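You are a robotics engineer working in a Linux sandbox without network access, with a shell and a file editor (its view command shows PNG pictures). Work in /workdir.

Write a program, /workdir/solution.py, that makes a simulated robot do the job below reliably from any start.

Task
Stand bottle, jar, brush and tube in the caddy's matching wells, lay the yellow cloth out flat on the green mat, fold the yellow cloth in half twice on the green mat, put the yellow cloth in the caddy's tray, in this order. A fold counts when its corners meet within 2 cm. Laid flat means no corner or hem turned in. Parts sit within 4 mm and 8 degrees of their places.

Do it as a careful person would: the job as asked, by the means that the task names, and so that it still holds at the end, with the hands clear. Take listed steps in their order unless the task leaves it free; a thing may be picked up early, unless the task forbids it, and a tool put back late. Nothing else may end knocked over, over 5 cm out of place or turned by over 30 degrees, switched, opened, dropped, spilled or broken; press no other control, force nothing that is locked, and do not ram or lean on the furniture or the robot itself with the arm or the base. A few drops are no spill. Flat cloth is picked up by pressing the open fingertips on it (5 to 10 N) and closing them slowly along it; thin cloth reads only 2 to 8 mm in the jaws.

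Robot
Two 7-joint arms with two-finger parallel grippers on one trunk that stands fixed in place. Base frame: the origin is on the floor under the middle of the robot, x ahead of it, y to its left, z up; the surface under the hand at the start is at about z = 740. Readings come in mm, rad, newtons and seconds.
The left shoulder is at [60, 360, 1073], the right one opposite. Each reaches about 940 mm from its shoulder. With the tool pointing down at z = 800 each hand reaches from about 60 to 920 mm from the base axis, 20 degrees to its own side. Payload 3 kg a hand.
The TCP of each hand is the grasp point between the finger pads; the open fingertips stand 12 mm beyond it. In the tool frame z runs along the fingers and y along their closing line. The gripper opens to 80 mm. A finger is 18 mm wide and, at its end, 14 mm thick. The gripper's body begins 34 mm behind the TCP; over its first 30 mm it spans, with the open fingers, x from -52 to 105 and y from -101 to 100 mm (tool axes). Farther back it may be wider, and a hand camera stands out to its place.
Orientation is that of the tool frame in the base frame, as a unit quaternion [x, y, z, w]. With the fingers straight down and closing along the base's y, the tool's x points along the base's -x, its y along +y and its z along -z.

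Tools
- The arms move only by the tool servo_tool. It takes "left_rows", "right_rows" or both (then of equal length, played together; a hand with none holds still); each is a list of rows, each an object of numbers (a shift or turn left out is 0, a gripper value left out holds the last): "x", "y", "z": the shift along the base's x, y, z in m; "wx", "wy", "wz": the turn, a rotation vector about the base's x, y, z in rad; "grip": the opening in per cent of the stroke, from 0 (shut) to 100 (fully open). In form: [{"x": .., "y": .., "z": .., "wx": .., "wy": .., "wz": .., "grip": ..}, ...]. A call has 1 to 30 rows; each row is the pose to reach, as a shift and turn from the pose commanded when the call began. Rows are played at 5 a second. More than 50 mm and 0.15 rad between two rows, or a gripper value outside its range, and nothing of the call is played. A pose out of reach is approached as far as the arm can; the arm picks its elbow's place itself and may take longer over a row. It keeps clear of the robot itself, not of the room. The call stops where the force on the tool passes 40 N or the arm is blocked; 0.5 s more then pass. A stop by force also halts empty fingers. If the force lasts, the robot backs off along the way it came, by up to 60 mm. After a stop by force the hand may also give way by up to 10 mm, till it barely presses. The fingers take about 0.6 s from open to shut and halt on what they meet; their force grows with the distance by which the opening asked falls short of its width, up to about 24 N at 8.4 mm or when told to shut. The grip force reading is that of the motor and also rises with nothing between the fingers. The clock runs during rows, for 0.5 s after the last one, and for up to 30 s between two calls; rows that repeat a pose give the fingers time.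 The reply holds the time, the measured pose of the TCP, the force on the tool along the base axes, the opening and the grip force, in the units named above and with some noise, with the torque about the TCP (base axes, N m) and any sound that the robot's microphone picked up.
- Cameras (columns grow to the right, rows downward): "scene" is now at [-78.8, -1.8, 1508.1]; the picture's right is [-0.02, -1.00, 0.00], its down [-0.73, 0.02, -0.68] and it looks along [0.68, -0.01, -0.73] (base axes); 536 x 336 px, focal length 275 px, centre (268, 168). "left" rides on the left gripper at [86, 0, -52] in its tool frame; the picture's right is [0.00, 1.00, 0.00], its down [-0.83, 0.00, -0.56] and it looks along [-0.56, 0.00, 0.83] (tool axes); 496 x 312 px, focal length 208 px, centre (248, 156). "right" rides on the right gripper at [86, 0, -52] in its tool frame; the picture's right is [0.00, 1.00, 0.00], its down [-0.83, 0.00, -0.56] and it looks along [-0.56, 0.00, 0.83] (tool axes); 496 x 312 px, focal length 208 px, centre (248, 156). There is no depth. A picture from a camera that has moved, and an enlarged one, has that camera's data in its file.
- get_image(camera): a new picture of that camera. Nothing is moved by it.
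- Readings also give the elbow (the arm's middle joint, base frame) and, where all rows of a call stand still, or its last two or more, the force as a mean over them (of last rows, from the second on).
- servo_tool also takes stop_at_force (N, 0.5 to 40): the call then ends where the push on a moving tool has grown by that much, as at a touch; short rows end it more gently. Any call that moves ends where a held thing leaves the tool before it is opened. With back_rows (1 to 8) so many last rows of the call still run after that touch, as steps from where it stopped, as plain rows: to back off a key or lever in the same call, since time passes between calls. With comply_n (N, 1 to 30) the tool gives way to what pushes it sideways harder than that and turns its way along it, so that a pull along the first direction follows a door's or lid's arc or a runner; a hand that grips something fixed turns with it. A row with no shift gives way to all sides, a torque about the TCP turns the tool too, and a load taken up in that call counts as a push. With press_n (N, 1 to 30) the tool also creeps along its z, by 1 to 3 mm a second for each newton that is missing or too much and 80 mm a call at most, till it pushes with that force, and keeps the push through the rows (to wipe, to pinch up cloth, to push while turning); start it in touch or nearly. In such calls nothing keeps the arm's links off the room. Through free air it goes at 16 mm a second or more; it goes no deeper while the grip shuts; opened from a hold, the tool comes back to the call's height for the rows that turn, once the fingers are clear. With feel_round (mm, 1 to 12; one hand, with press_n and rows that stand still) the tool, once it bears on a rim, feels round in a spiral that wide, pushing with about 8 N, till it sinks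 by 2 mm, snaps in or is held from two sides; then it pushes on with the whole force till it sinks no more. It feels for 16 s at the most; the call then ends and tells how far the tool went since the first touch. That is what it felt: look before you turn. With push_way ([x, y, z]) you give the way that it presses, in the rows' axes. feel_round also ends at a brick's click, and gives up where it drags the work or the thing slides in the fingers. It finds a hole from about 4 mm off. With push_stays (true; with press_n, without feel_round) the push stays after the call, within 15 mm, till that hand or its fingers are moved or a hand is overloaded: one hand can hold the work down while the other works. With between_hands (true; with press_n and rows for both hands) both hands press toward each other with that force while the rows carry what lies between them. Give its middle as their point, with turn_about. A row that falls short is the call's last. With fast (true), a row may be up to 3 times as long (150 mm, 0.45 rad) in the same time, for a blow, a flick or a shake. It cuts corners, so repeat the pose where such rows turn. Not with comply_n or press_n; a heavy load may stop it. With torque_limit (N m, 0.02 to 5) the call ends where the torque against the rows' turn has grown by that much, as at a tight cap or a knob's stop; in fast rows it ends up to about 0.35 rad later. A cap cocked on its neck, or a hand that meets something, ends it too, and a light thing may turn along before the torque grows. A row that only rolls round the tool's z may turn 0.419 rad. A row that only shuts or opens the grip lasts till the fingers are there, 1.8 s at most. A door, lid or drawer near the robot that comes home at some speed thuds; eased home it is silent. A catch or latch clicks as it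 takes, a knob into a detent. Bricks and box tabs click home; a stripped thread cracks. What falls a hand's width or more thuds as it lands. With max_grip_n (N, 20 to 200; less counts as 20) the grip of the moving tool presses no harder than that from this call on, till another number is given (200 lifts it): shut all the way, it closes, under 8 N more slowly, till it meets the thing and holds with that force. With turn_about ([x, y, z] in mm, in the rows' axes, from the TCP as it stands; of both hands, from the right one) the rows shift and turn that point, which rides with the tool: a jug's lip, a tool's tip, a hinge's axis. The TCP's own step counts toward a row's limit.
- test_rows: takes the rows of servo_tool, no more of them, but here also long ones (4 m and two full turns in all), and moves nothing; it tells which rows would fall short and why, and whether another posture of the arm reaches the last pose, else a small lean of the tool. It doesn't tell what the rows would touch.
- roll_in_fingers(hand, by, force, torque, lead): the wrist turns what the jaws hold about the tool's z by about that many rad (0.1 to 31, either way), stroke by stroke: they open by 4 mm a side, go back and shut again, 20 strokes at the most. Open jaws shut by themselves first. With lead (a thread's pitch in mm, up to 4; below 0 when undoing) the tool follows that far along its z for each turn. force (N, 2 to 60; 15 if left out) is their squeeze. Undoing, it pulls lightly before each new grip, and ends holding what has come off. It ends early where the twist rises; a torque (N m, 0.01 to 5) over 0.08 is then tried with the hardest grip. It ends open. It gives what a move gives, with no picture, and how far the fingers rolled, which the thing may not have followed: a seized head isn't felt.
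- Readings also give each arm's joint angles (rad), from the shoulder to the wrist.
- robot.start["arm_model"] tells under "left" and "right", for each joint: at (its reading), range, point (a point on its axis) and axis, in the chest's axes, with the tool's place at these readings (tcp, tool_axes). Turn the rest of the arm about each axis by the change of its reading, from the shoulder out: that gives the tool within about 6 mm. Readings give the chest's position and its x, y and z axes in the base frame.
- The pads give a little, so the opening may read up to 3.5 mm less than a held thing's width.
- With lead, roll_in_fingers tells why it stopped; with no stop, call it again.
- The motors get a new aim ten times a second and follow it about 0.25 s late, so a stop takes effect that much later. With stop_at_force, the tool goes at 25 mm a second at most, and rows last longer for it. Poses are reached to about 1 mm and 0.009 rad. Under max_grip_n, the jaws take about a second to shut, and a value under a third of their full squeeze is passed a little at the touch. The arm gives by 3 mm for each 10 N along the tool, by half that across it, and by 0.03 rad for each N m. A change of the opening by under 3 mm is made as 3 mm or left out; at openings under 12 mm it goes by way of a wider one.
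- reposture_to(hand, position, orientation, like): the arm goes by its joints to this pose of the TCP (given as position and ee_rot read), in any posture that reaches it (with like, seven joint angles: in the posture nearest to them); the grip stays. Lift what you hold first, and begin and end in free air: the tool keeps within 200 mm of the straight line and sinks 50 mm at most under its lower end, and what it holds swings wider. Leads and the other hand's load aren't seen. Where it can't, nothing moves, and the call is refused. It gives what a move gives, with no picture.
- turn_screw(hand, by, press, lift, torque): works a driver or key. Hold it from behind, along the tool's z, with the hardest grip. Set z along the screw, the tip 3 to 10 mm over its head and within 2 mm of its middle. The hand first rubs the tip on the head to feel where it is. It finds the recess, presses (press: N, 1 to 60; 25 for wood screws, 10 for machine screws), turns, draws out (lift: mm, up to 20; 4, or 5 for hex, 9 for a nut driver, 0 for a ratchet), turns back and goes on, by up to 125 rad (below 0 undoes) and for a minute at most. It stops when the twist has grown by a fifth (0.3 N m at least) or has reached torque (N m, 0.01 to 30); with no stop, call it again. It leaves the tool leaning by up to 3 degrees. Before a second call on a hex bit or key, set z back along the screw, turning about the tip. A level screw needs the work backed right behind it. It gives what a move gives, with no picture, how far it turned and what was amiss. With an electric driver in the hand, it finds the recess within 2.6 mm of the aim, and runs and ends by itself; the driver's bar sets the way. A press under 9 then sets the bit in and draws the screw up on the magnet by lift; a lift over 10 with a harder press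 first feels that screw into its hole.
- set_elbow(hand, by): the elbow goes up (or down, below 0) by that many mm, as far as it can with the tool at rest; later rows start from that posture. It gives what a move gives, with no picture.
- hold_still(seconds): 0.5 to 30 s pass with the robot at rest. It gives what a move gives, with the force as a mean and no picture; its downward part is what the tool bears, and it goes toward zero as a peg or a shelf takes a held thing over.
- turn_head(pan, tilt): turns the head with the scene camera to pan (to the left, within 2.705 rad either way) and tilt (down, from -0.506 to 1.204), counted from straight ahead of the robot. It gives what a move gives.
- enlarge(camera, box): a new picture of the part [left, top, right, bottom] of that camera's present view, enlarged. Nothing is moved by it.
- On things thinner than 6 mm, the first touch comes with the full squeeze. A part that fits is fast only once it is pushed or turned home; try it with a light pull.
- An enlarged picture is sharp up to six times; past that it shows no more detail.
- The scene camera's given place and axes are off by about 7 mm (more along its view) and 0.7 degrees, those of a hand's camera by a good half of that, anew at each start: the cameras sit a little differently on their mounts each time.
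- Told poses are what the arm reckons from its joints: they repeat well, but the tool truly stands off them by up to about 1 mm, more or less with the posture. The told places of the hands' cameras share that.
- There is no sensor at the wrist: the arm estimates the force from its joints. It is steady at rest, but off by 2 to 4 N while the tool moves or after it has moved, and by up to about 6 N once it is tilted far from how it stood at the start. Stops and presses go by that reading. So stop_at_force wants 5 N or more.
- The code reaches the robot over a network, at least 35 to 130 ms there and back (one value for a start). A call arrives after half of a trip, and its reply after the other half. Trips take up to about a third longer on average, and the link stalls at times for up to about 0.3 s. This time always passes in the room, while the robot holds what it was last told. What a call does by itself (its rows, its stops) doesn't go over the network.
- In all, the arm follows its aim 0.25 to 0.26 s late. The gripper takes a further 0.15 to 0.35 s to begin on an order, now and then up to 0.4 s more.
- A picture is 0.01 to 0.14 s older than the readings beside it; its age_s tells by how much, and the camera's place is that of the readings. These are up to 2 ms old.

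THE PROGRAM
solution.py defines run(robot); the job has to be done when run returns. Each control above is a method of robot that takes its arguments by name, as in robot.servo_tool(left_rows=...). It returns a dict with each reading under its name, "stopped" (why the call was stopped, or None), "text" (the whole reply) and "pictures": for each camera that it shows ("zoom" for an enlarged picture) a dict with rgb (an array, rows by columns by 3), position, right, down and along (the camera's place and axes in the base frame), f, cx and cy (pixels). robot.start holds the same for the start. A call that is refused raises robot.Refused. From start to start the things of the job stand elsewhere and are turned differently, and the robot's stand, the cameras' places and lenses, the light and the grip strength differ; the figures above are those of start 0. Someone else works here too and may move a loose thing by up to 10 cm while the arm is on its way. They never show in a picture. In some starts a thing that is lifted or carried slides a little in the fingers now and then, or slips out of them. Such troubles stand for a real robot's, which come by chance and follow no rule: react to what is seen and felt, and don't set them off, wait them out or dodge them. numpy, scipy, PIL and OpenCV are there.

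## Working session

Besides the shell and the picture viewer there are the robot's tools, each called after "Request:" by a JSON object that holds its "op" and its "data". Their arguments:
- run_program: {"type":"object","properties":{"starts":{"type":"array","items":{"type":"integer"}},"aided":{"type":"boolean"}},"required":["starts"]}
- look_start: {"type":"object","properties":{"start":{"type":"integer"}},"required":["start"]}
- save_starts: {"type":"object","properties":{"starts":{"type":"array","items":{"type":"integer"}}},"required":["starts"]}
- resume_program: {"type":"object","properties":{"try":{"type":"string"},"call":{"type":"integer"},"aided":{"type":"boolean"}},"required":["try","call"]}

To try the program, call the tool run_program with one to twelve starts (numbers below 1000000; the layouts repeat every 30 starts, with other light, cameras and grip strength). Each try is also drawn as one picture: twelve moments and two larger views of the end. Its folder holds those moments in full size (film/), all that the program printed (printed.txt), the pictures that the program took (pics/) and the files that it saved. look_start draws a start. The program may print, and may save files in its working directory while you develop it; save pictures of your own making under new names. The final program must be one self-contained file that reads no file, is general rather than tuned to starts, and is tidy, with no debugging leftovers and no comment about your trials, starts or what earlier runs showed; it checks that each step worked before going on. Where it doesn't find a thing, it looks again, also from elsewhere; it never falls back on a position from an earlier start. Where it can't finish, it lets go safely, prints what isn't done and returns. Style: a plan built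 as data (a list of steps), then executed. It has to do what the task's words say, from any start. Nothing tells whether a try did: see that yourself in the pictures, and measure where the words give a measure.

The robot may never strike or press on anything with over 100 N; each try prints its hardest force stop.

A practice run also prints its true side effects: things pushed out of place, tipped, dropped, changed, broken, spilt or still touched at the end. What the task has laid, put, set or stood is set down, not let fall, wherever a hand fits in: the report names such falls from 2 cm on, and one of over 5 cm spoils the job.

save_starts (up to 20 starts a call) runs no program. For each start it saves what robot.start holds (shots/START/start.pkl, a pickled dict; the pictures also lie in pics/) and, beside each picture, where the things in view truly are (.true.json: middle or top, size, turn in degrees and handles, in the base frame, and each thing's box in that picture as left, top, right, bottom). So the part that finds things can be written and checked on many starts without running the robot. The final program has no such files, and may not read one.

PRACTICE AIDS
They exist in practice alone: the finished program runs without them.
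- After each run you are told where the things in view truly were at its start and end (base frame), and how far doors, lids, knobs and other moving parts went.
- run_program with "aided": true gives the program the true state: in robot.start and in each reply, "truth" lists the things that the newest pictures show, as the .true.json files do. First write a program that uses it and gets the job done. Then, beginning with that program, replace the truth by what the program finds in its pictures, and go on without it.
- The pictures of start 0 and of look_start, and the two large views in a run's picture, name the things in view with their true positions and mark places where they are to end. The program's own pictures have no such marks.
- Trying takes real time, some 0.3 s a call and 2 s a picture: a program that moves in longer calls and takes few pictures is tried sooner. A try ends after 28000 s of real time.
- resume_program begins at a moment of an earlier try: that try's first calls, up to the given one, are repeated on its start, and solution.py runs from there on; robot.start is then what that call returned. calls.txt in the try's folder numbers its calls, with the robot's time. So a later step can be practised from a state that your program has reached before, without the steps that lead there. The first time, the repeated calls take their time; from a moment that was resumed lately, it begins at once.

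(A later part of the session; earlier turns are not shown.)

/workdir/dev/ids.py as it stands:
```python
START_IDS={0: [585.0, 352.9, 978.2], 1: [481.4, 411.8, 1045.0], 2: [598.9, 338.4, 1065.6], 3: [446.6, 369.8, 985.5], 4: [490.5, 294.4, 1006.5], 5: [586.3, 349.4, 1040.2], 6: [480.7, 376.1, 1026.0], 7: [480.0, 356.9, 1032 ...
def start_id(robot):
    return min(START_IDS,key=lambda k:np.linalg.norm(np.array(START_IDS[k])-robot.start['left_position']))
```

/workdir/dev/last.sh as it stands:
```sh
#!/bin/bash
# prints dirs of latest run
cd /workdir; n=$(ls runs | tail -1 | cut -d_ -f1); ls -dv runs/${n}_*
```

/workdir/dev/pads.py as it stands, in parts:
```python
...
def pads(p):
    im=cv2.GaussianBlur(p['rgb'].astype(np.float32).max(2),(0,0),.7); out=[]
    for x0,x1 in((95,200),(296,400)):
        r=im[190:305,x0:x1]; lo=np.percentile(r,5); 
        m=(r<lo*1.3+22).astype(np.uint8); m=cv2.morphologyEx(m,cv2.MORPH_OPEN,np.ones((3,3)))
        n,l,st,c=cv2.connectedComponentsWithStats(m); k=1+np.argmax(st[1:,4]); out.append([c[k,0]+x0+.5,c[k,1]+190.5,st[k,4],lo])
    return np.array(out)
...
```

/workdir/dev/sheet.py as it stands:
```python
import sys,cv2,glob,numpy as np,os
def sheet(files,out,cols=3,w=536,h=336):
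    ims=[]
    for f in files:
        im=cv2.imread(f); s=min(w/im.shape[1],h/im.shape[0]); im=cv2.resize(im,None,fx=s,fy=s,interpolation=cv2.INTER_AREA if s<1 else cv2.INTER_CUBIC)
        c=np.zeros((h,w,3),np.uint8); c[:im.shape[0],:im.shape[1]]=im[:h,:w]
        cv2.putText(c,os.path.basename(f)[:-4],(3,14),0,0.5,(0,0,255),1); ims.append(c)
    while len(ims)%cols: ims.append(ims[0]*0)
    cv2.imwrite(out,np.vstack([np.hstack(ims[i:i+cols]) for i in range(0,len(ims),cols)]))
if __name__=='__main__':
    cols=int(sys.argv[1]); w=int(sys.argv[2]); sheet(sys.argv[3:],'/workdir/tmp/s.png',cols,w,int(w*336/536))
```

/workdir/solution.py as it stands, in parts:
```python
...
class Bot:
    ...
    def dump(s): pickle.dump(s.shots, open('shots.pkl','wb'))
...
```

View /workdir/tmp/s.png

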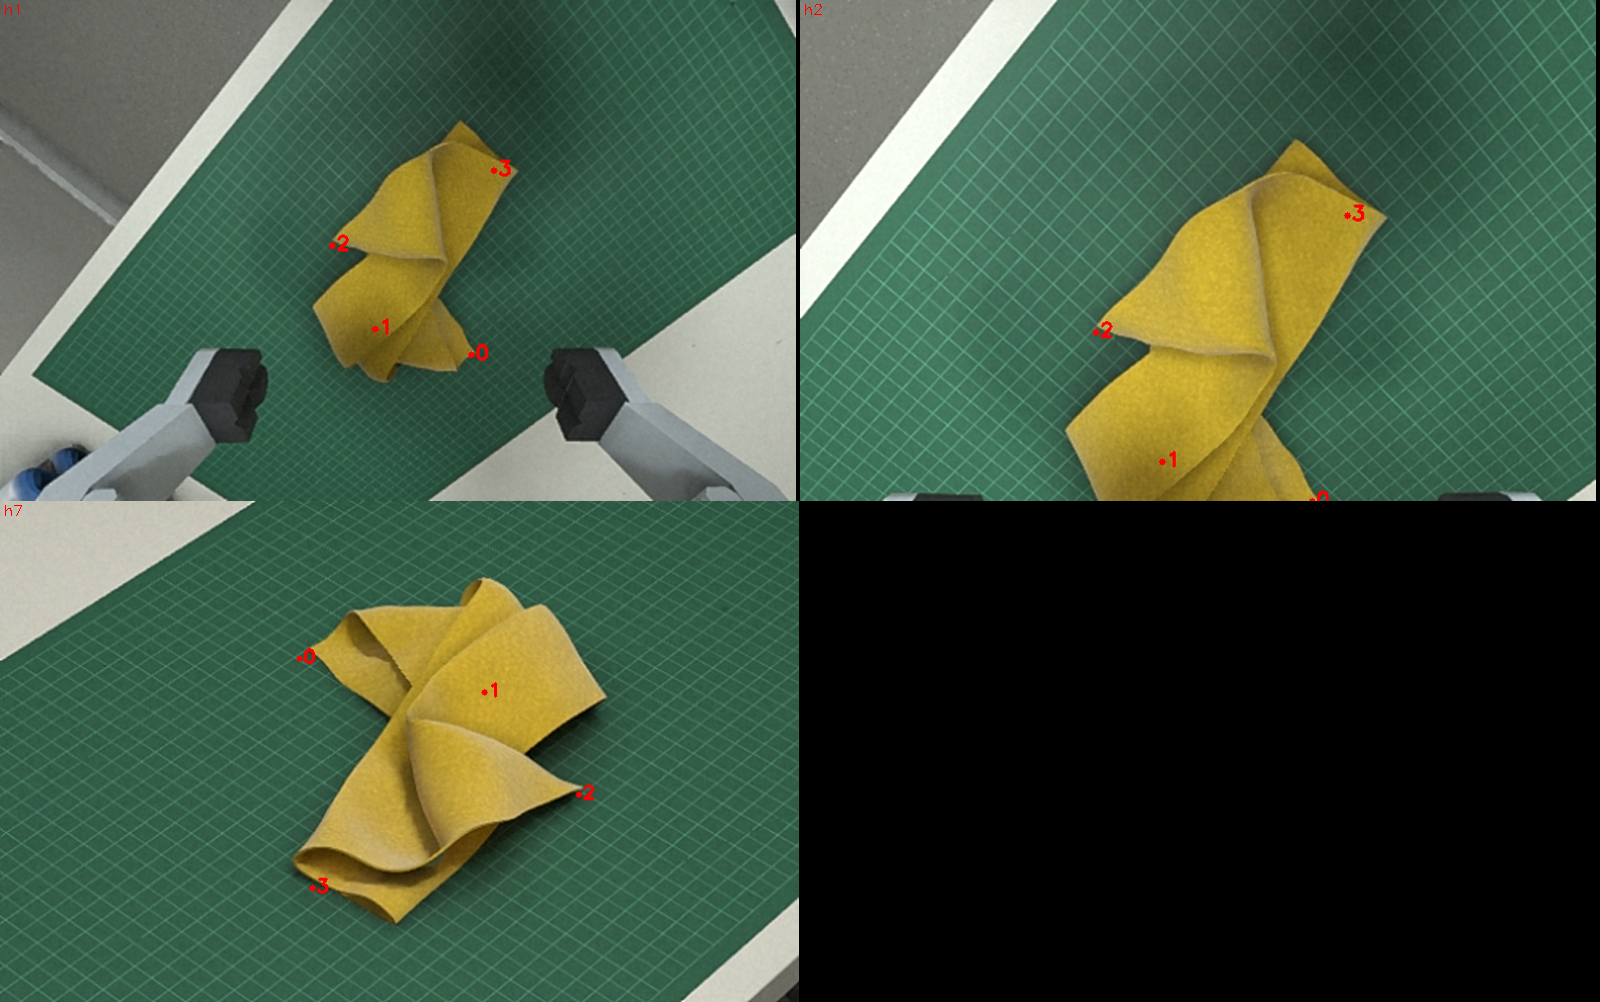

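```bash
cd /workdir
python - <<'E'
import pickle,numpy as np,cv2,json
S=pickle.load(open('runs/003_start0/shots.pkl','rb'))
cv2.imwrite('tmp/a0.png',S[0]['rgb'][...,::-1]); cv2.imwrite('tmp/a3.png',S[3]['rgb'][...,::-1])
print(json.load(open('shots/0/pics/000_scene.true.json')))
E
python dev/sheet.py 2 900 tmp/a0.png tmp/a3.png
```

```text
{'time_s': 0.0, 'things': [{'name': 'alcohol bottle', 'centre': [477.0, 152.0, 788.0], 'size': [36.0, 36.0, 88.0], 'yaw': -45.0, 'tilt': 0, 'foot_top_z': [744.0, 832.0], 'box': [213, 182, 226, 205]}, {'name': 'flux jar', 'centre': [481.0, 7.0, 765.0], 'size': [44.0, 44.0, 43.0], 'yaw': -45.0, 'tilt': 0, 'foot_top_z': [744.0, 787.0], 'box': [256, 186, 270, 204]}, {'name': 'dusting brush', 'centre': [407.0, 74.0, 783.0], 'size': [28.0, 28.0, 78.0], 'yaw': -45.0, 'tilt': 0, 'foot_top_z': [744.0, 822.0], 'box': [237, 201, 247, 221]}, {'name': 'swab tube', 'centre': [548.0, 81.0, 778.0], 'size': [22.0, 22.0, 69.0], 'yaw': -45.0, 'tilt': 0, 'foot_top_z': [744.0, 813.0], 'box': [238, 170, 245, 186]}, {'name': 'yellow cloth', 'centre': [819.0, -204.0, 758.0], 'corners': [[729.0, -204.0, 776.0], [882.0, -253.0, 758.0], [892.0, -138.0, 741.0], [734.0, -119.0, 747.0]], 'top_z': 795.0, 'own_corners': [[892.0, -138.0, 741.0], [866.0, -225.0, 741.0], [788.0, -258.0, 744.0], [729.0, -131.0, 741.0]], 'lies_open': 0.21, 'box': [293, 128, 327, 154]}, {'name': "caddy's tray", 'top': [481.0, 78.0, 744.0], 'size': [210.0, 210.0], 'yaw': -45.0}, {'name': 'cleaning caddy', 'centre': [506.0, 103.0, 751.0], 'size': [220.0, 290.0, 22.0], 'yaw': -45.0, 'tilt': 0, 'foot_top_z': [740.0, 762.0], 'box': [187, 158, 288, 241]}]}
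```

View /workdir/tmp/s.png

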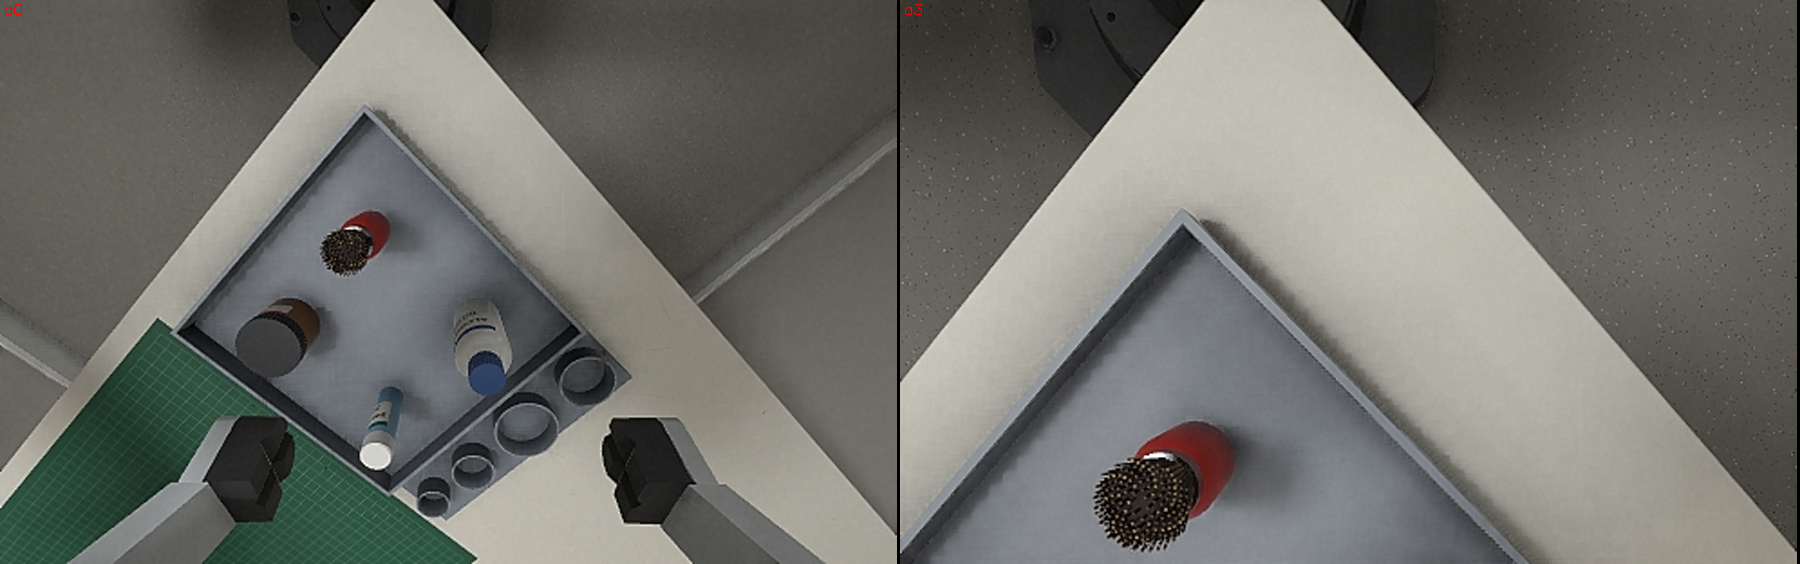

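```bash
cd /workdir; mkdir -p src; cat > src/10_base.py <<'E'
"""Stands four things in a caddy's wells, then spreads a cloth on a mat, folds it twice and lays it in the tray.

Lengths are in mm and angles in rad, in the base frame. A pose is (x, y, z, lean x, lean y, yaw): the fingers
point down, are turned by the yaw (0: closing along y, camera towards the robot) and then lean that way.
"""
from dataclasses import dataclass

import cv2
import numpy as np
from scipy import ndimage, optimize
from scipy.spatial.transform import Rotation

LEFT, RIGHT = "left", "right"
HANDS = (LEFT, RIGHT)
UP = np.array([0.0, 0.0, 1.0])
TABLE = 740.0
FINGERTIP = 12.0
STROKE = 80.0
SHOULDER = {LEFT: np.array([60.0, 360.0, 1073.0]), RIGHT: np.array([60.0, -360.0, 1073.0])}
PARKING = {LEFT: (450.0, 400.0, 1050.0), RIGHT: (480.0, -450.0, 1050.0)}
YAW_RANGE = {LEFT: (-3.45, 1.9), RIGHT: (-1.9, 3.45)}
FINGERS_DOWN = Rotation.from_quat([0, 1, 0, 0])


class Setback(Exception):
    """A step went otherwise than meant; it may be tried again."""


# ---------------------------------------------------------------- geometry

def unit(vector):
    return np.asarray(vector, float) / np.linalg.norm(vector)


def heading(vector):
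    return float(np.arctan2(vector[1], vector[0]))


def towards(angle):
    return np.array([np.cos(angle), np.sin(angle), 0.0])


def wrapped(angle):
    return (angle + np.pi) % (2 * np.pi) - np.pi


def level(point, z):
    return np.array([point[0], point[1], z], float)


def apart(a, b):
    """The distance of two points as seen from above."""
    return float(np.hypot(a[0] - b[0], a[1] - b[1]))


def pose(point, yaw, lean=0.0, lean_heading=0.0):
    return np.r_[point, lean * towards(lean_heading)[:2], yaw]


def shifted(p, shift):
    return np.r_[p[:3] + shift, p[3:]]


def rotation(p):
    return Rotation.from_rotvec([p[4], -p[3], 0]) * Rotation.from_euler("z", p[5]) * FINGERS_DOWN


def bearing(hand, point):
    return heading(np.asarray(point)[:2] - SHOULDER[hand][:2])


def within_reach(hand, p):
    """The wrist lies 207 mm behind the TCP and 88 mm to its side, at most 700 mm from the shoulder."""
    axis = rotation(p).apply(UP)
    arm = p[:3] - 207 * axis - SHOULDER[hand]
    along = arm @ axis
    return np.hypot(np.linalg.norm(arm - along * axis) - 88, along) < 700


def leaning(hand, point, yaw, least=0.0, most=1.35, lean_heading=None):
    """The most upright pose in which the hand reaches the point."""
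    if lean_heading is None:
        lean_heading = bearing(hand, point)
    for lean in np.arange(least, most + 1e-6, 0.03):
        p = pose(point, yaw, lean, lean_heading)
        if within_reach(hand, p):
            return p
    raise Setback(f"a place is beyond the reach of the {hand} hand")


def yaw_choices(hand, point, yaw, period=2 * np.pi):
    """The turns that equal the yaw up to the period and that the wrist can make at this point."""
    low, high = bearing(hand, point) + np.array(YAW_RANGE[hand])
    return [y for y in yaw + period * np.arange(-5, 6) if low <= y <= high]


@dataclass
class Frame:
    """A level frame: u runs along its heading, v to the left of that, heights count from the table."""
    origin: np.ndarray
    angle: float

    @property
    def u(self):
        return towards(self.angle)

    @property
    def v(self):
        return towards(self.angle + np.pi / 2)

    def at(self, u, v, height=0.0):
        u, v, height = (np.asarray(a, float)[..., None] for a in (u, v, height))
        return level(self.origin, TABLE) + u * self.u + v * self.v + height * UP

    def local(self, point):
        offset = np.asarray(point)[..., :2] - self.origin[:2]
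        return np.stack([offset @ self.u[:2], offset @ self.v[:2]], -1)


# ---------------------------------------------------------------- arms

class Arms:
    """Moves the hands along paths of poses and keeps the newest readings."""

    def __init__(self, robot):
        self.robot = robot
        self.readings = robot.start
        self.yaw = {hand: 0.0 for hand in HANDS}
        self.grip_limit = 200

    def position(self, hand):
        return np.array(self.readings[f"{hand}_position"], float)

    def rotation(self, hand):
        return Rotation.from_quat(self.readings[f"{hand}_ee_rot"])

    def width(self, hand):
        return self.readings[f"{hand}_gripper_width"]

    def squeeze(self, hand):
        return self.readings[f"{hand}_grip_force"]

    def force(self, hand):
        return np.array(self.readings[f"{hand}_wrist_force"], float)

    def holds(self, hand):
        return self.width(hand) > 0.7 and self.squeeze(hand) > 2

    def pose(self, hand):
        axis = self.rotation(hand).apply(UP)
        p = pose(self.position(hand), 0.0, np.arccos(np.clip(-axis[2], -1, 1)), heading(axis))
        upright = Rotation.from_rotvec([-p[4], p[3], 0]) * self.rotation(hand) * FINGERS_DOWN.inv()
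        p[5] = self.yaw[hand] + wrapped(upright.as_rotvec()[2] - self.yaw[hand])
        return p

    def play(self, rows, **options):
        """One call of servo_tool; gives the reason of a stop, or None."""
        self.readings = self.robot.servo_tool(**{f"{hand}_rows": r for hand, r in rows.items()}, **options)
        trace(self, rows, options)  #D
        return self.readings["stopped"]

    def jaws(self, openings, **options):
        """Goes through the openings (mm; one or a list for each hand) without moving the arms."""
        return self.play({hand: [{"grip": float(100 * w / STROKE)} for w in np.atleast_1d(widths)]
                          for hand, widths in openings.items()}, **options)

    def rest(self, seconds):
        self.readings = self.robot.hold_still(seconds=seconds)

    def move(self, paths, step=45.0, gently=False, dwell=0, opening=None, may_stop=False, **options):
        """Leads each hand through its poses, by at most step mm a row. Gives the reason of a stop, or None."""
        ways = {hand: np.vstack([self.pose(hand), np.atleast_2d(path)]) for hand, path in paths.items()}
        costs = np.max([[self._rows_needed(a, b, step) for a, b in zip(way, way[1:])] for way in ways.values()], 0)
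        marks = np.r_[0, np.cumsum(costs)]
        count = int(np.ceil(marks[-1])) + (3 if gently else 0)
        speeds = np.minimum(np.minimum(np.arange(count) + 1, count - np.arange(count)), 4 if gently else 1)
        times = marks[-1] * np.r_[0, np.cumsum(speeds) / speeds.sum(), [1] * dwell]
        samples = {hand: np.stack([np.interp(times, marks, column) for column in way.T], 1)
                   for hand, way in ways.items()}
        stop = None
        for first in range(0, len(times) - 1, 30):
            rows = {hand: [self._row(poses[first], p, (opening or {}).get(hand)) for p in poses[first + 1:first + 31]]
                    for hand, poses in samples.items()}
            stop = self.play(rows, **options)
            for hand, poses in samples.items():
                self._follow_yaw(hand, poses[first:first + 31])
            if stop or not all(self._is_at(hand, poses[first:first + 31][-1]) for hand, poses in samples.items()):
                if stop and may_stop:
                    return stop
                raise Setback(stop or "an arm fell short of its aim")
        return stop

    def shift(self, hands, shift, **options):
        return self.move({hand: shifted(self.pose(hand), shift) for hand in hands}, **options)

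    def _is_at(self, hand, p):
        turn = (self.rotation(hand) * rotation(p).inv()).magnitude()
        return np.linalg.norm(self.position(hand) - p[:3]) < 12 and turn < 0.1

    def _follow_yaw(self, hand, poses):
        misfits = [np.linalg.norm(p[:3] - self.position(hand))
                   + 300 * (self.rotation(hand) * rotation(p).inv()).magnitude() for p in poses]
        self.yaw[hand] = poses[int(np.argmin(misfits)), 5]

    @staticmethod
    def _rows_needed(a, b, step):
        turn = 20 * max((rotation(p + (b - a) / 20) * rotation(p).inv()).magnitude() for p in (a, (a + b) / 2, b))
        return max(np.linalg.norm(b[:3] - a[:3]) / step, turn / 0.14, 1e-3)

    @staticmethod
    def _row(start, p, opening):
        change = np.r_[(p[:3] - start[:3]) / 1000, (rotation(p) * rotation(start).inv()).as_rotvec()]
        row = dict(zip(("x", "y", "z", "wx", "wy", "wz"), map(float, change)))
        if opening is not None:
            row["grip"] = float(100 * opening / STROKE)
        return row


# ---------------------------------------------------------------- pictures

class View:
    """A picture with its camera."""

    def __init__(self, picture, shift=0.0):
        self.rgb = np.asarray(picture["rgb"], np.float32)
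        self.position = np.array(picture["position"], float) + shift
        self.axes = np.array([picture["right"], picture["down"], picture["along"]], float)
        self.focal = picture["f"]
        self.centre = np.array([picture["cx"], picture["cy"]], float)
        self.hidden = np.zeros(self.rgb.shape[:2], np.float32)

    def project(self, points):
        seen = (np.asarray(points, float) - self.position) @ self.axes.T
        return self.centre + self.focal * seen[..., :2] / np.maximum(seen[..., 2:], 1.0)

    def rays(self, pixels):
        slopes = (np.asarray(pixels, float) - self.centre) / self.focal
        return np.concatenate([slopes, np.ones_like(slopes[..., :1])], -1) @ self.axes

    def on_level(self, pixels, z):
        rays = self.rays(pixels)
        return self.position + rays * (z - self.position[2]) / rays[..., 2:]

    def sample(self, image, points, outside=0.0):
        """The image's values where a grid of points shows in it."""
        pixels = (self.project(points) - 0.5).astype(np.float32)
        return cv2.remap(image, pixels[..., 0], pixels[..., 1], cv2.INTER_LINEAR, borderValue=(outside,) * 4)

    def shows(self, points):
        return self.sample(self.hidden, points, outside=1.0) < 0.01


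class Grid:
    """A square raster in a level frame, for pictures that are redrawn as seen from straight above."""

    def __init__(self, frame, half, cell):
        self.frame, self.cell = frame, cell
        self.steps = np.arange(-half, half + cell / 2, cell)

    def points(self, height):
        return self.frame.at(*np.meshgrid(self.steps, self.steps), height)

    def place(self, column_row, height=0.0):
        u, v = np.moveaxis(self.steps[0] + self.cell * np.asarray(column_row, float), -1, 0)
        return self.frame.at(u, v, height)


class Cameras:
    """Takes pictures, and corrects each hand camera's place by where it sees the finger pads."""

    PADS_APART = 94.0
    PADS_MIDDLE = np.array([-3.5, 0.2, 3.6])

    def __init__(self, arms):
        self.arms = arms
        self.error = {hand: np.zeros(3) for hand in HANDS}

    def look(self, camera, around=None):
        """A picture; enlarged to the given points, if there are any."""
        shift = self.arms.rotation(camera).apply(self.error[camera]) if camera in HANDS else 0.0
        view = View(self.arms.robot.get_image(camera=camera)["pictures"][camera], shift)
        if around is not None:
            pixels, size = view.project(around), view.rgb.shape[1::-1]
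            box = np.r_[np.clip(pixels.min(0), 0, np.subtract(size, 20)), np.clip(pixels.max(0), 20, size)]
            reply = self.arms.robot.enlarge(camera=camera, box=[int(b) for b in box])
            view = View(reply["pictures"]["zoom"], shift)
        for hand in HANDS:
            self._hide_fingers(view, hand)
        keep(self.arms, camera, view)  #D
        return view

    def calibrate(self, hand):
        """The jaws have to be open, before a ground that is lighter than the pads."""
        self.error[hand] = np.zeros(3)
        view = self.look(hand)
        light = cv2.GaussianBlur(view.rgb.max(2), (0, 0), 0.7)
        middles = []
        for left, right in ((95, 200), (296, 400)):
            part = light[190:305, left:right]
            dark = ndimage.binary_opening(part < 1.3 * np.percentile(part, 5) + 22, np.ones((3, 3)))
            rows, columns = np.nonzero(largest_patch(dark))
            middles.append([columns.mean() + left + 0.5, rows.mean() + 190.5])
        rays = view.rays(middles)
        seen = view.position + rays.mean(0) * self.PADS_APART / np.linalg.norm(rays[0] - rays[1])
        error = self.PADS_MIDDLE - self.arms.rotation(hand).inv().apply(seen - self.arms.position(hand))
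        if np.linalg.norm(error) > 22:
            raise Setback(f"the {hand} camera does not show the finger pads")
        self.error[hand] = error
        log("error", hand, error)  #D

    def _hide_fingers(self, view, hand):
        gap = self.arms.width(hand) / 2
        for side in (-1, 1):
            tip = [(x, side * (gap + y), FINGERTIP + 2) for x in (-11, 11) for y in (-2, 17)]
            root = [(x, side * (gap + y), -30) for x in (-20, 24) for y in (-2, 40)]
            corners = self.arms.position(hand) + self.arms.rotation(hand).apply(tip + root)
            if ((corners - view.position) @ view.axes[2]).min() > 20:
                cv2.fillConvexPoly(view.hidden, cv2.convexHull(view.project(corners).astype(np.int32)), 1.0)


def largest_patch(mask):
    labels, count = ndimage.label(mask)
    return labels == 1 + np.argmax(np.bincount(labels.ravel(), minlength=2)[1:]) if count else mask


E
cat > dev/dbg.py <<'E'
import pickle, os
LOG=open('log.txt','w'); SHOTS=[]; DBG={'truth':None,'n':0}
def log(*a): print(*[np.round(x,1).tolist() if isinstance(x,np.ndarray) else round(float(x),2) if isinstance(x,(float,np.floating)) else x for x in a],file=LOG,flush=True)
CALLS=open('trace.txt','w')
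def trace(arms,rows,options):
    R=arms.readings
    print(R['time'],len(next(iter(rows.values()))),options or '',*[f"{h[0]} {R[h+'_position']} F{R[h+'_wrist_force']} w{R[h+'_gripper_width']} g{R[h+'_grip_force']}" for h in rows],R['stopped'] or '',file=CALLS,flush=True)
    if R['stopped']: log('STOP',R['time'],R['stopped'][:90])
    elif 'short' in R['text']: log('TEXT',R['time'],R['text'][:200])
def keep(arms,camera,view):
    DBG['n']+=1; os.makedirs('views',exist_ok=True)
    pickle.dump(dict(rgb=view.rgb.astype(np.uint8),hidden=view.hidden>0,position=view.position,right=view.axes[0],down=view.axes[1],along=view.axes[2],f=view.focal,cx=view.centre[0],cy=view.centre[1],cam=camera,truth=DBG['truth'],
        state={k:v for k,v in arms.readings.items() if k not in('pictures','text','arm_model')}),open('views/%03d.pkl'%DBG['n'],'wb'))
class Spy:
    def __init__(s,r): s._r=r; s.start=r.start; s.Refused=r.Refused; DBG['truth']=r.start.get('truth')
    def __getattr__(s,k):
        f=getattr(s._r,k)
        def g(**a):
            rep=f(**a)
            if k in('get_image','enlarge'): DBG['truth']=rep.get('truth')
            return rep
        return g
def true(name):
    for t in DBG['truth'] or []:
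        if name in t['name']: return t
def true_cloth(mat,tag=''):
    t=true('yellow cloth')
    if t: c=np.array(t['own_corners']); log('  TRUE',tag,'#%d'%DBG['n'],np.c_[mat.local(c),c[:,2]-740].round().astype(int).tolist(),t['lies_open'],t['top_z']-740); return c
def save(name,im): cv2.imwrite(name+'.png',np.clip(im,0,255).astype(np.uint8)[...,::-1] if im.ndim==3 else np.clip(im,0,255).astype(np.uint8))
E
cat > dev/build.sh <<'E'
#!/bin/bash
# dev/build.sh [extra.py]: dev build (with logging);  dev/build.sh final : clean build
cd /workdir
if [ "$1" = final ]; then cat src/*.py | grep -v '#D$' > solution.py
else cat src/*.py dev/dbg.py dev/ids.py "$@" > solution.py; fi
python -m py_compile solution.py
E
chmod +x dev/build.sh
cat > dev/off.py <<'E'
# offline helpers: from off import *
import glob,pickle,os,sys
_src=''.join(open(f).read() for f in sorted(glob.glob('/workdir/src/*.py')))
exec(_src)
np.set_printoptions(precision=1,suppress=True,linewidth=170)
def log(*a): pass
def load(f):
    p=pickle.load(open(f,'rb')); v=View(p); v.hidden=p['hidden'].astype(np.float32); v.truth=p['truth']; v.state=p['state']; v.cam=p['cam']; return v
def true(v,name):
    for t in v.truth or []:
        if name in t['name']: return t
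def save(name,im): cv2.imwrite('/workdir/tmp/'+name+'.png',np.clip(im,0,255).astype(np.uint8)[...,::-1] if im.ndim==3 else np.clip(im,0,255).astype(np.uint8))
def tile(ims,cols,name='s',w=None):
    ims=[np.dstack([i]*3) if i.ndim==2 else i for i in ims]
    if w: ims=[cv2.resize(np.float32(i),(w,int(w*i.shape[0]/i.shape[1])),interpolation=cv2.INTER_AREA if w<i.shape[1] else cv2.INTER_CUBIC) for i in ims]
    H=max(i.shape[0] for i in ims); W=max(i.shape[1] for i in ims); out=np.zeros((H*-(-len(ims)//cols),W*cols,3))
    for k,i in enumerate(ims): out[k//cols*H:k//cols*H+i.shape[0],k%cols*W:k%cols*W+i.shape[1]]=i
    save(name,out)
E
cat > dev/x_data.py <<'E'
def run(robot):
    robot=Spy(robot); a=Arms(robot); c=Cameras(a)
    T={t['name']:t for t in robot.start['truth']}
    a.move({h:pose(PARKING[h],0) for h in HANDS},opening={h:80 for h in HANDS},dwell=1)
    c.look('scene'); c.calibrate(LEFT); c.calibrate(RIGHT)
    cad=Frame(np.array(true("caddy's tray")['top']),-np.pi/4); mat=Frame(cad.at(435,54),-np.pi/4)
    a.move({RIGHT:pose(mat.at(-50,-150,360),np.pi/4)},dwell=1); c.calibrate(RIGHT); c.look(RIGHT)
    a.move({RIGHT:pose(PARKING[RIGHT],0),LEFT:pose(cad.at(0,20,280),-3*np.pi/4,.3,np.pi/4)},dwell=1); c.calibrate(LEFT); c.look(LEFT)
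    a.move({LEFT:pose(cad.at(0,80,170),-3*np.pi/4)},dwell=1); c.look(LEFT)
    a.move({LEFT:pose(cad.at(0,0,280),-np.pi/4,.3,3*np.pi/4)},dwell=1); c.calibrate(LEFT); c.look(LEFT)
    for n in('bottle','jar','brush','tube'):
        X=np.array([t for t in T.values() if n in t['name']][0]['centre'])
        a.move({LEFT:pose(level(X,860),-np.pi/4)},dwell=1); c.look(LEFT)
    if start_id(robot)==0:
        a.move({LEFT:pose([600,100,1000],0),RIGHT:pose([600,-220,1000],np.pi/2,1.0,np.pi/2)},dwell=1); c.look(RIGHT)
        a.move({LEFT:pose([600,100,1000],-np.pi/2)},dwell=1); c.look(RIGHT)
E
dev/build.sh dev/x_data.py
```

```text
(no output)
```

Request:
{"op": "run_program", "data": {"starts": [0,1,3,5,8,10,17,24], "aided": true}}

```text
start 0: the program ran to its end; ended at 27 s after 27 calls; force stops 0; side effects: none; picture: runs/015_start0/film.png
truly, at the start (base frame, mm): alcohol bottle middle [477.0, 152.0, 788.0], turned -45.0 degrees; flux jar middle [481.0, 7.0, 765.0], turned -45.0 degrees; dusting brush middle [407.0, 74.0, 783.0], turned -45.0 degrees; swab tube middle [548.0, 81.0, 778.0], turned -45.0 degrees; yellow cloth middle [819.0, -204.0, 758.0], its own corners [[892.0, -138.0, 741.0], [866.0, -225.0, 741.0], [788.0, -258.0, 744.0], [729.0, -131.0, 741.0]], 21% lying open; caddy's tray top [481.0, 78.0, 744.0], turned -45.0 degrees; cleaning caddy middle [506.0, 103.0, 751.0], turned -45.0 degrees
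truly, at the end (base frame, mm): alcohol bottle middle [477.0, 152.0, 788.0], turned -45.0 degrees; flux jar middle [481.0, 7.0, 765.0], turned -45.0 degrees; dusting brush middle [407.0, 74.0, 783.0], turned -45.0 degrees; swab tube middle [548.0, 81.0, 778.0], turned -45.0 degrees; yellow cloth middle [819.0, -204.0, 758.0], its own corners [[892.0, -138.0, 741.0], [866.0, -225.0, 741.0], [788.0, -258.0, 744.0], [729.0, -131.0, 741.0]], 21% lying open; green mat top [827.0, -191.0, 740.0], turned -45.0 degrees; caddy's tray top [481.0, 78.0, 744.0], turned -45.0 degrees; cleaning caddy middle [506.0, 103.0, 751.0], turned -45.0 degrees

start 1: the program ran to its end; ended at 21 s after 23 calls; force stops 0; side effects: none; picture: runs/015_start1/film.png
truly, at the start (base frame, mm): alcohol bottle middle [477.0, 223.0, 788.0], turned -45.0 degrees; flux jar middle [481.0, 78.0, 765.0], turned -45.0 degrees; dusting brush middle [407.0, 145.0, 783.0], turned -45.0 degrees; swab tube middle [548.0, 152.0, 778.0], turned -45.0 degrees; yellow cloth middle [819.0, -133.0, 758.0], its own corners [[892.0, -68.0, 741.0], [866.0, -154.0, 741.0], [788.0, -187.0, 744.0], [729.0, -60.0, 741.0]], 21% lying open; green mat top [827.0, -120.0, 740.0], turned -45.0 degrees; caddy's tray top [481.0, 148.0, 744.0], turned -45.0 degrees; cleaning caddy middle [506.0, 173.0, 751.0], turned -45.0 degrees
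truly, at the end (base frame, mm): alcohol bottle middle [477.0, 223.0, 788.0], turned -45.0 degrees; flux jar middle [481.0, 78.0, 765.0], turned -45.0 degrees; dusting brush middle [407.0, 145.0, 783.0], turned -45.0 degrees; swab tube middle [548.0, 152.0, 778.0], turned -45.0 degrees; yellow cloth middle [819.0, -133.0, 758.0], its own corners [[892.0, -68.0, 741.0], [866.0, -154.0, 741.0], [788.0, -187.0, 744.0], [729.0, -60.0, 741.0]], 21% lying open; green mat top [827.0, -120.0, 740.0], turned -45.0 degrees; caddy's tray top [481.0, 148.0, 744.0], turned -45.0 degrees; cleaning caddy middle [506.0, 173.0, 751.0], turned -45.0 degrees

start 3: the program ran to its end; ended at 21 s after 23 calls; force stops 0; side effects: none; picture: runs/015_start3/film.png
truly, at the start (base frame, mm): alcohol bottle middle [442.0, 187.0, 788.0], turned -45.0 degrees; flux jar middle [445.0, 42.0, 765.0], turned -45.0 degrees; dusting brush middle [371.0, 110.0, 783.0], turned -45.0 degrees; swab tube middle [513.0, 117.0, 778.0], turned -45.0 degrees; yellow cloth middle [784.0, -168.0, 758.0], its own corners [[857.0, -103.0, 741.0], [831.0, -190.0, 741.0], [752.0, -223.0, 744.0], [694.0, -95.0, 741.0]], 21% lying open; green mat top [792.0, -156.0, 740.0], turned -45.0 degrees; caddy's tray top [445.0, 113.0, 744.0], turned -45.0 degrees; cleaning caddy middle [470.0, 138.0, 751.0], turned -45.0 degrees
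truly, at the end (base frame, mm): alcohol bottle middle [442.0, 187.0, 788.0], turned -45.0 degrees; flux jar middle [445.0, 42.0, 765.0], turned -45.0 degrees; dusting brush middle [371.0, 110.0, 783.0], turned -45.0 degrees; swab tube middle [513.0, 117.0, 778.0], turned -45.0 degrees; yellow cloth middle [784.0, -168.0, 758.0], its own corners [[857.0, -103.0, 741.0], [831.0, -190.0, 741.0], [752.0, -223.0, 744.0], [694.0, -95.0, 741.0]], 21% lying open; green mat top [792.0, -156.0, 740.0], turned -45.0 degrees; caddy's tray top [445.0, 113.0, 744.0], turned -45.0 degrees; cleaning caddy middle [470.0, 138.0, 751.0], turned -45.0 degrees

start 5: the program ran to its end; ended at 22 s after 23 calls; force stops 0; side effects: none; picture: runs/015_start5/film.png
truly, at the start (base frame, mm): alcohol bottle middle [477.0, 152.0, 788.0], turned -45.0 degrees; flux jar middle [481.0, 7.0, 765.0], turned -45.0 degrees; dusting brush middle [407.0, 74.0, 783.0], turned -45.0 degrees; swab tube middle [548.0, 81.0, 778.0], turned -45.0 degrees; yellow cloth middle [819.0, -204.0, 758.0], its own corners [[892.0, -138.0, 741.0], [866.0, -225.0, 741.0], [788.0, -258.0, 744.0], [729.0, -131.0, 741.0]], 21% lying open; green mat top [827.0, -191.0, 740.0], turned -45.0 degrees; caddy's tray top [481.0, 78.0, 744.0], turned -45.0 degrees; cleaning caddy middle [506.0, 103.0, 751.0], turned -45.0 degrees
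truly, at the end (base frame, mm): alcohol bottle middle [477.0, 152.0, 788.0], turned -45.0 degrees; flux jar middle [481.0, 7.0, 765.0], turned -45.0 degrees; dusting brush middle [407.0, 74.0, 783.0], turned -45.0 degrees; swab tube middle [548.0, 81.0, 778.0], turned -45.0 degrees; yellow cloth middle [819.0, -204.0, 758.0], its own corners [[892.0, -138.0, 741.0], [866.0, -225.0, 741.0], [788.0, -258.0, 744.0], [729.0, -131.0, 741.0]], 21% lying open; green mat top [827.0, -191.0, 740.0], turned -45.0 degrees; caddy's tray top [481.0, 78.0, 744.0], turned -45.0 degrees; cleaning caddy middle [506.0, 103.0, 751.0], turned -45.0 degrees

start 8: the program ran to its end; ended at 22 s after 23 calls; force stops 0; side effects: none; picture: runs/015_start8/film.png
truly, at the start (base frame, mm): alcohol bottle middle [442.0, 258.0, 788.0], turned -45.0 degrees; flux jar middle [445.0, 113.0, 765.0], turned -45.0 degrees; dusting brush middle [371.0, 180.0, 783.0], turned -45.0 degrees; swab tube middle [513.0, 187.0, 778.0], turned -45.0 degrees; yellow cloth middle [784.0, -98.0, 758.0], its own corners [[857.0, -32.0, 741.0], [831.0, -119.0, 741.0], [752.0, -152.0, 744.0], [694.0, -24.0, 741.0]], 21% lying open; green mat top [792.0, -85.0, 740.0], turned -45.0 degrees; caddy's tray top [445.0, 184.0, 744.0], turned -45.0 degrees; cleaning caddy middle [470.0, 209.0, 751.0], turned -45.0 degrees
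truly, at the end (base frame, mm): alcohol bottle middle [442.0, 258.0, 788.0], turned -45.0 degrees; flux jar middle [445.0, 113.0, 765.0], turned -45.0 degrees; dusting brush middle [371.0, 180.0, 783.0], turned -45.0 degrees; swab tube middle [513.0, 187.0, 778.0], turned -45.0 degrees; yellow cloth middle [784.0, -98.0, 758.0], its own corners [[857.0, -32.0, 741.0], [831.0, -119.0, 741.0], [752.0, -152.0, 744.0], [694.0, -24.0, 741.0]], 21% lying open; green mat top [792.0, -85.0, 740.0], turned -45.0 degrees; caddy's tray top [445.0, 184.0, 744.0], turned -45.0 degrees; cleaning caddy middle [470.0, 209.0, 751.0], turned -45.0 degrees

start 10: the program ran to its end; ended at 21 s after 23 calls; force stops 0; side effects: none; picture: runs/015_start10/film.png
truly, at the start (base frame, mm): alcohol bottle middle [477.0, 152.0, 788.0], turned -45.0 degrees; flux jar middle [481.0, 7.0, 765.0], turned -45.0 degrees; dusting brush middle [407.0, 74.0, 783.0], turned -45.0 degrees; swab tube middle [548.0, 81.0, 778.0], turned -45.0 degrees; yellow cloth middle [819.0, -204.0, 758.0], its own corners [[892.0, -138.0, 741.0], [866.0, -225.0, 741.0], [788.0, -258.0, 744.0], [729.0, -131.0, 741.0]], 21% lying open; green mat top [827.0, -191.0, 740.0], turned -45.0 degrees; caddy's tray top [481.0, 78.0, 744.0], turned -45.0 degrees; cleaning caddy middle [506.0, 103.0, 751.0], turned -45.0 degrees
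truly, at the end (base frame, mm): alcohol bottle middle [477.0, 152.0, 788.0], turned -45.0 degrees; flux jar middle [481.0, 7.0, 765.0], turned -45.0 degrees; dusting brush middle [407.0, 74.0, 783.0], turned -45.0 degrees; swab tube middle [548.0, 81.0, 778.0], turned -45.0 degrees; yellow cloth middle [819.0, -204.0, 758.0], its own corners [[892.0, -138.0, 741.0], [866.0, -225.0, 741.0], [788.0, -258.0, 744.0], [729.0, -131.0, 741.0]], 21% lying open; green mat top [827.0, -191.0, 740.0], turned -45.0 degrees; caddy's tray top [481.0, 78.0, 744.0], turned -45.0 degrees; cleaning caddy middle [506.0, 103.0, 751.0], turned -45.0 degrees

start 17: the program ran to its end; ended at 21 s after 23 calls; force stops 0; side effects: none; picture: runs/015_start17/film.png
truly, at the start (base frame, mm): alcohol bottle middle [407.0, 223.0, 788.0], turned -45.0 degrees; flux jar middle [410.0, 78.0, 765.0], turned -45.0 degrees; dusting brush middle [336.0, 145.0, 783.0], turned -45.0 degrees; swab tube middle [477.0, 152.0, 778.0], turned -45.0 degrees; yellow cloth middle [749.0, -133.0, 758.0], its own corners [[822.0, -68.0, 741.0], [795.0, -154.0, 741.0], [717.0, -187.0, 744.0], [659.0, -60.0, 741.0]], 21% lying open; green mat top [757.0, -120.0, 740.0], turned -45.0 degrees; caddy's tray top [410.0, 148.0, 744.0], turned -45.0 degrees; cleaning caddy middle [435.0, 173.0, 751.0], turned -45.0 degrees
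truly, at the end (base frame, mm): alcohol bottle middle [407.0, 223.0, 788.0], turned -45.0 degrees; flux jar middle [410.0, 78.0, 765.0], turned -45.0 degrees; dusting brush middle [336.0, 145.0, 783.0], turned -45.0 degrees; swab tube middle [477.0, 152.0, 778.0], turned -45.0 degrees; yellow cloth middle [749.0, -133.0, 758.0], its own corners [[822.0, -68.0, 741.0], [795.0, -154.0, 741.0], [717.0, -187.0, 744.0], [659.0, -60.0, 741.0]], 21% lying open; green mat top [757.0, -120.0, 740.0], turned -45.0 degrees; caddy's tray top [410.0, 148.0, 744.0], turned -45.0 degrees; cleaning caddy middle [435.0, 173.0, 751.0], turned -45.0 degrees

start 24: the program ran to its end; ended at 22 s after 23 calls; force stops 0; side effects: none; picture: runs/015_start24/film.png
truly, at the start (base frame, mm): alcohol bottle middle [407.0, 223.0, 788.0], turned -45.0 degrees; flux jar middle [410.0, 78.0, 765.0], turned -45.0 degrees; dusting brush middle [336.0, 145.0, 783.0], turned -45.0 degrees; swab tube middle [477.0, 152.0, 778.0], turned -45.0 degrees; yellow cloth middle [749.0, -133.0, 758.0], its own corners [[822.0, -68.0, 741.0], [795.0, -154.0, 741.0], [717.0, -187.0, 744.0], [659.0, -60.0, 741.0]], 21% lying open; green mat top [757.0, -120.0, 740.0], turned -45.0 degrees; caddy's tray top [410.0, 148.0, 744.0], turned -45.0 degrees; cleaning caddy middle [435.0, 173.0, 751.0], turned -45.0 degrees
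truly, at the end (base frame, mm): alcohol bottle middle [407.0, 223.0, 788.0], turned -45.0 degrees; flux jar middle [410.0, 78.0, 765.0], turned -45.0 degrees; dusting brush middle [336.0, 145.0, 783.0], turned -45.0 degrees; swab tube middle [477.0, 152.0, 778.0], turned -45.0 degrees; yellow cloth middle [749.0, -133.0, 758.0], its own corners [[822.0, -68.0, 741.0], [795.0, -154.0, 741.0], [717.0, -187.0, 744.0], [659.0, -60.0, 741.0]], 21% lying open; green mat top [757.0, -120.0, 740.0], turned -45.0 degrees; caddy's tray top [410.0, 148.0, 744.0], turned -45.0 degrees; cleaning caddy middle [435.0, 173.0, 751.0], turned -45.0 degrees
```

```bash
cd /workdir; for d in $(dev/last.sh); do echo $d; cat $d/log.txt | tr '\n' ';'; echo; done; ls runs/015_start0 runs/015_start0/views
```

```text
runs/015_start0
error left [-1.7, 0.3, 6.3];error right [-7.8, -1.6, 2.5];error right [-9.0, -1.4, 2.2];error left [2.7, -3.4, 2.5];error left [-1.2, -0.2, 6.3];
runs/015_start1
error left [-2.7, -1.3, 0.9];error right [3.9, 2.7, -4.8];error right [4.4, 1.8, -4.9];error left [9.5, -4.6, -2.1];error left [-1.4, -0.4, 0.2];
runs/015_start3
error left [-1.0, 0.0, -0.8];error right [1.2, -2.3, -9.1];error right [1.7, -1.8, -8.4];error left [9.0, -3.6, -6.8];error left [-1.1, 0.1, -1.7];
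runs/015_start5
error left [8.3, 1.7, -4.0];error right [-0.9, 2.2, -6.4];error right [-1.8, 2.4, -6.3];error left [19.6, -2.4, -6.9];error left [8.1, 1.4, -4.4];
runs/015_start8
error left [-4.8, 1.9, 4.0];error right [-6.7, 3.1, 7.4];error right [-6.4, 2.9, 8.0];error left [-0.5, -1.2, -1.4];error left [-4.0, 2.1, 3.7];
runs/015_start10
error left [-1.3, -0.6, 6.0];error right [-5.8, -0.4, 8.8];error right [-6.0, -0.7, 9.2];error left [-0.9, -2.3, 3.4];error left [-0.2, -0.7, 5.8];
runs/015_start17
error left [-1.3, 2.9, 1.7];error right [3.6, -1.3, -5.4];error right [3.2, -2.3, -5.3];error left [4.7, -1.4, -4.8];error left [-0.0, 3.2, 1.1];
runs/015_start24
error left [-3.5, -2.8, 9.1];error right [1.6, -2.7, 2.5];error right [0.9, -1.9, 2.6];error left [-13.9, -1.4, 5.6];error left [-3.7, -2.8, 8.8];
runs/015_start0:
calls.txt
film
film.png
log.txt
pics
printed.txt
solution.py
trace.txt
views

runs/015_start0/views:
001.pkl
002.pkl
003.pkl
004.pkl
005.pkl
006.pkl
007.pkl
008.pkl
009.pkl
010.pkl
011.pkl
012.pkl
013.pkl
014.pkl
015.pkl
016.pkl
```

```bash
cd /workdir/dev
python - <<'E'
from off import *
V=[load(f) for f in sorted(glob.glob('../runs/015_start0/views/*.pkl'))]
tile([V[i].rgb*(1-.3*V[i].hidden[...,None]*[0,1,1]) for i in (0,4,6,7,9,10,11,12,13,14,15)],3,w=536)
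E
```

```text
(no output)
```

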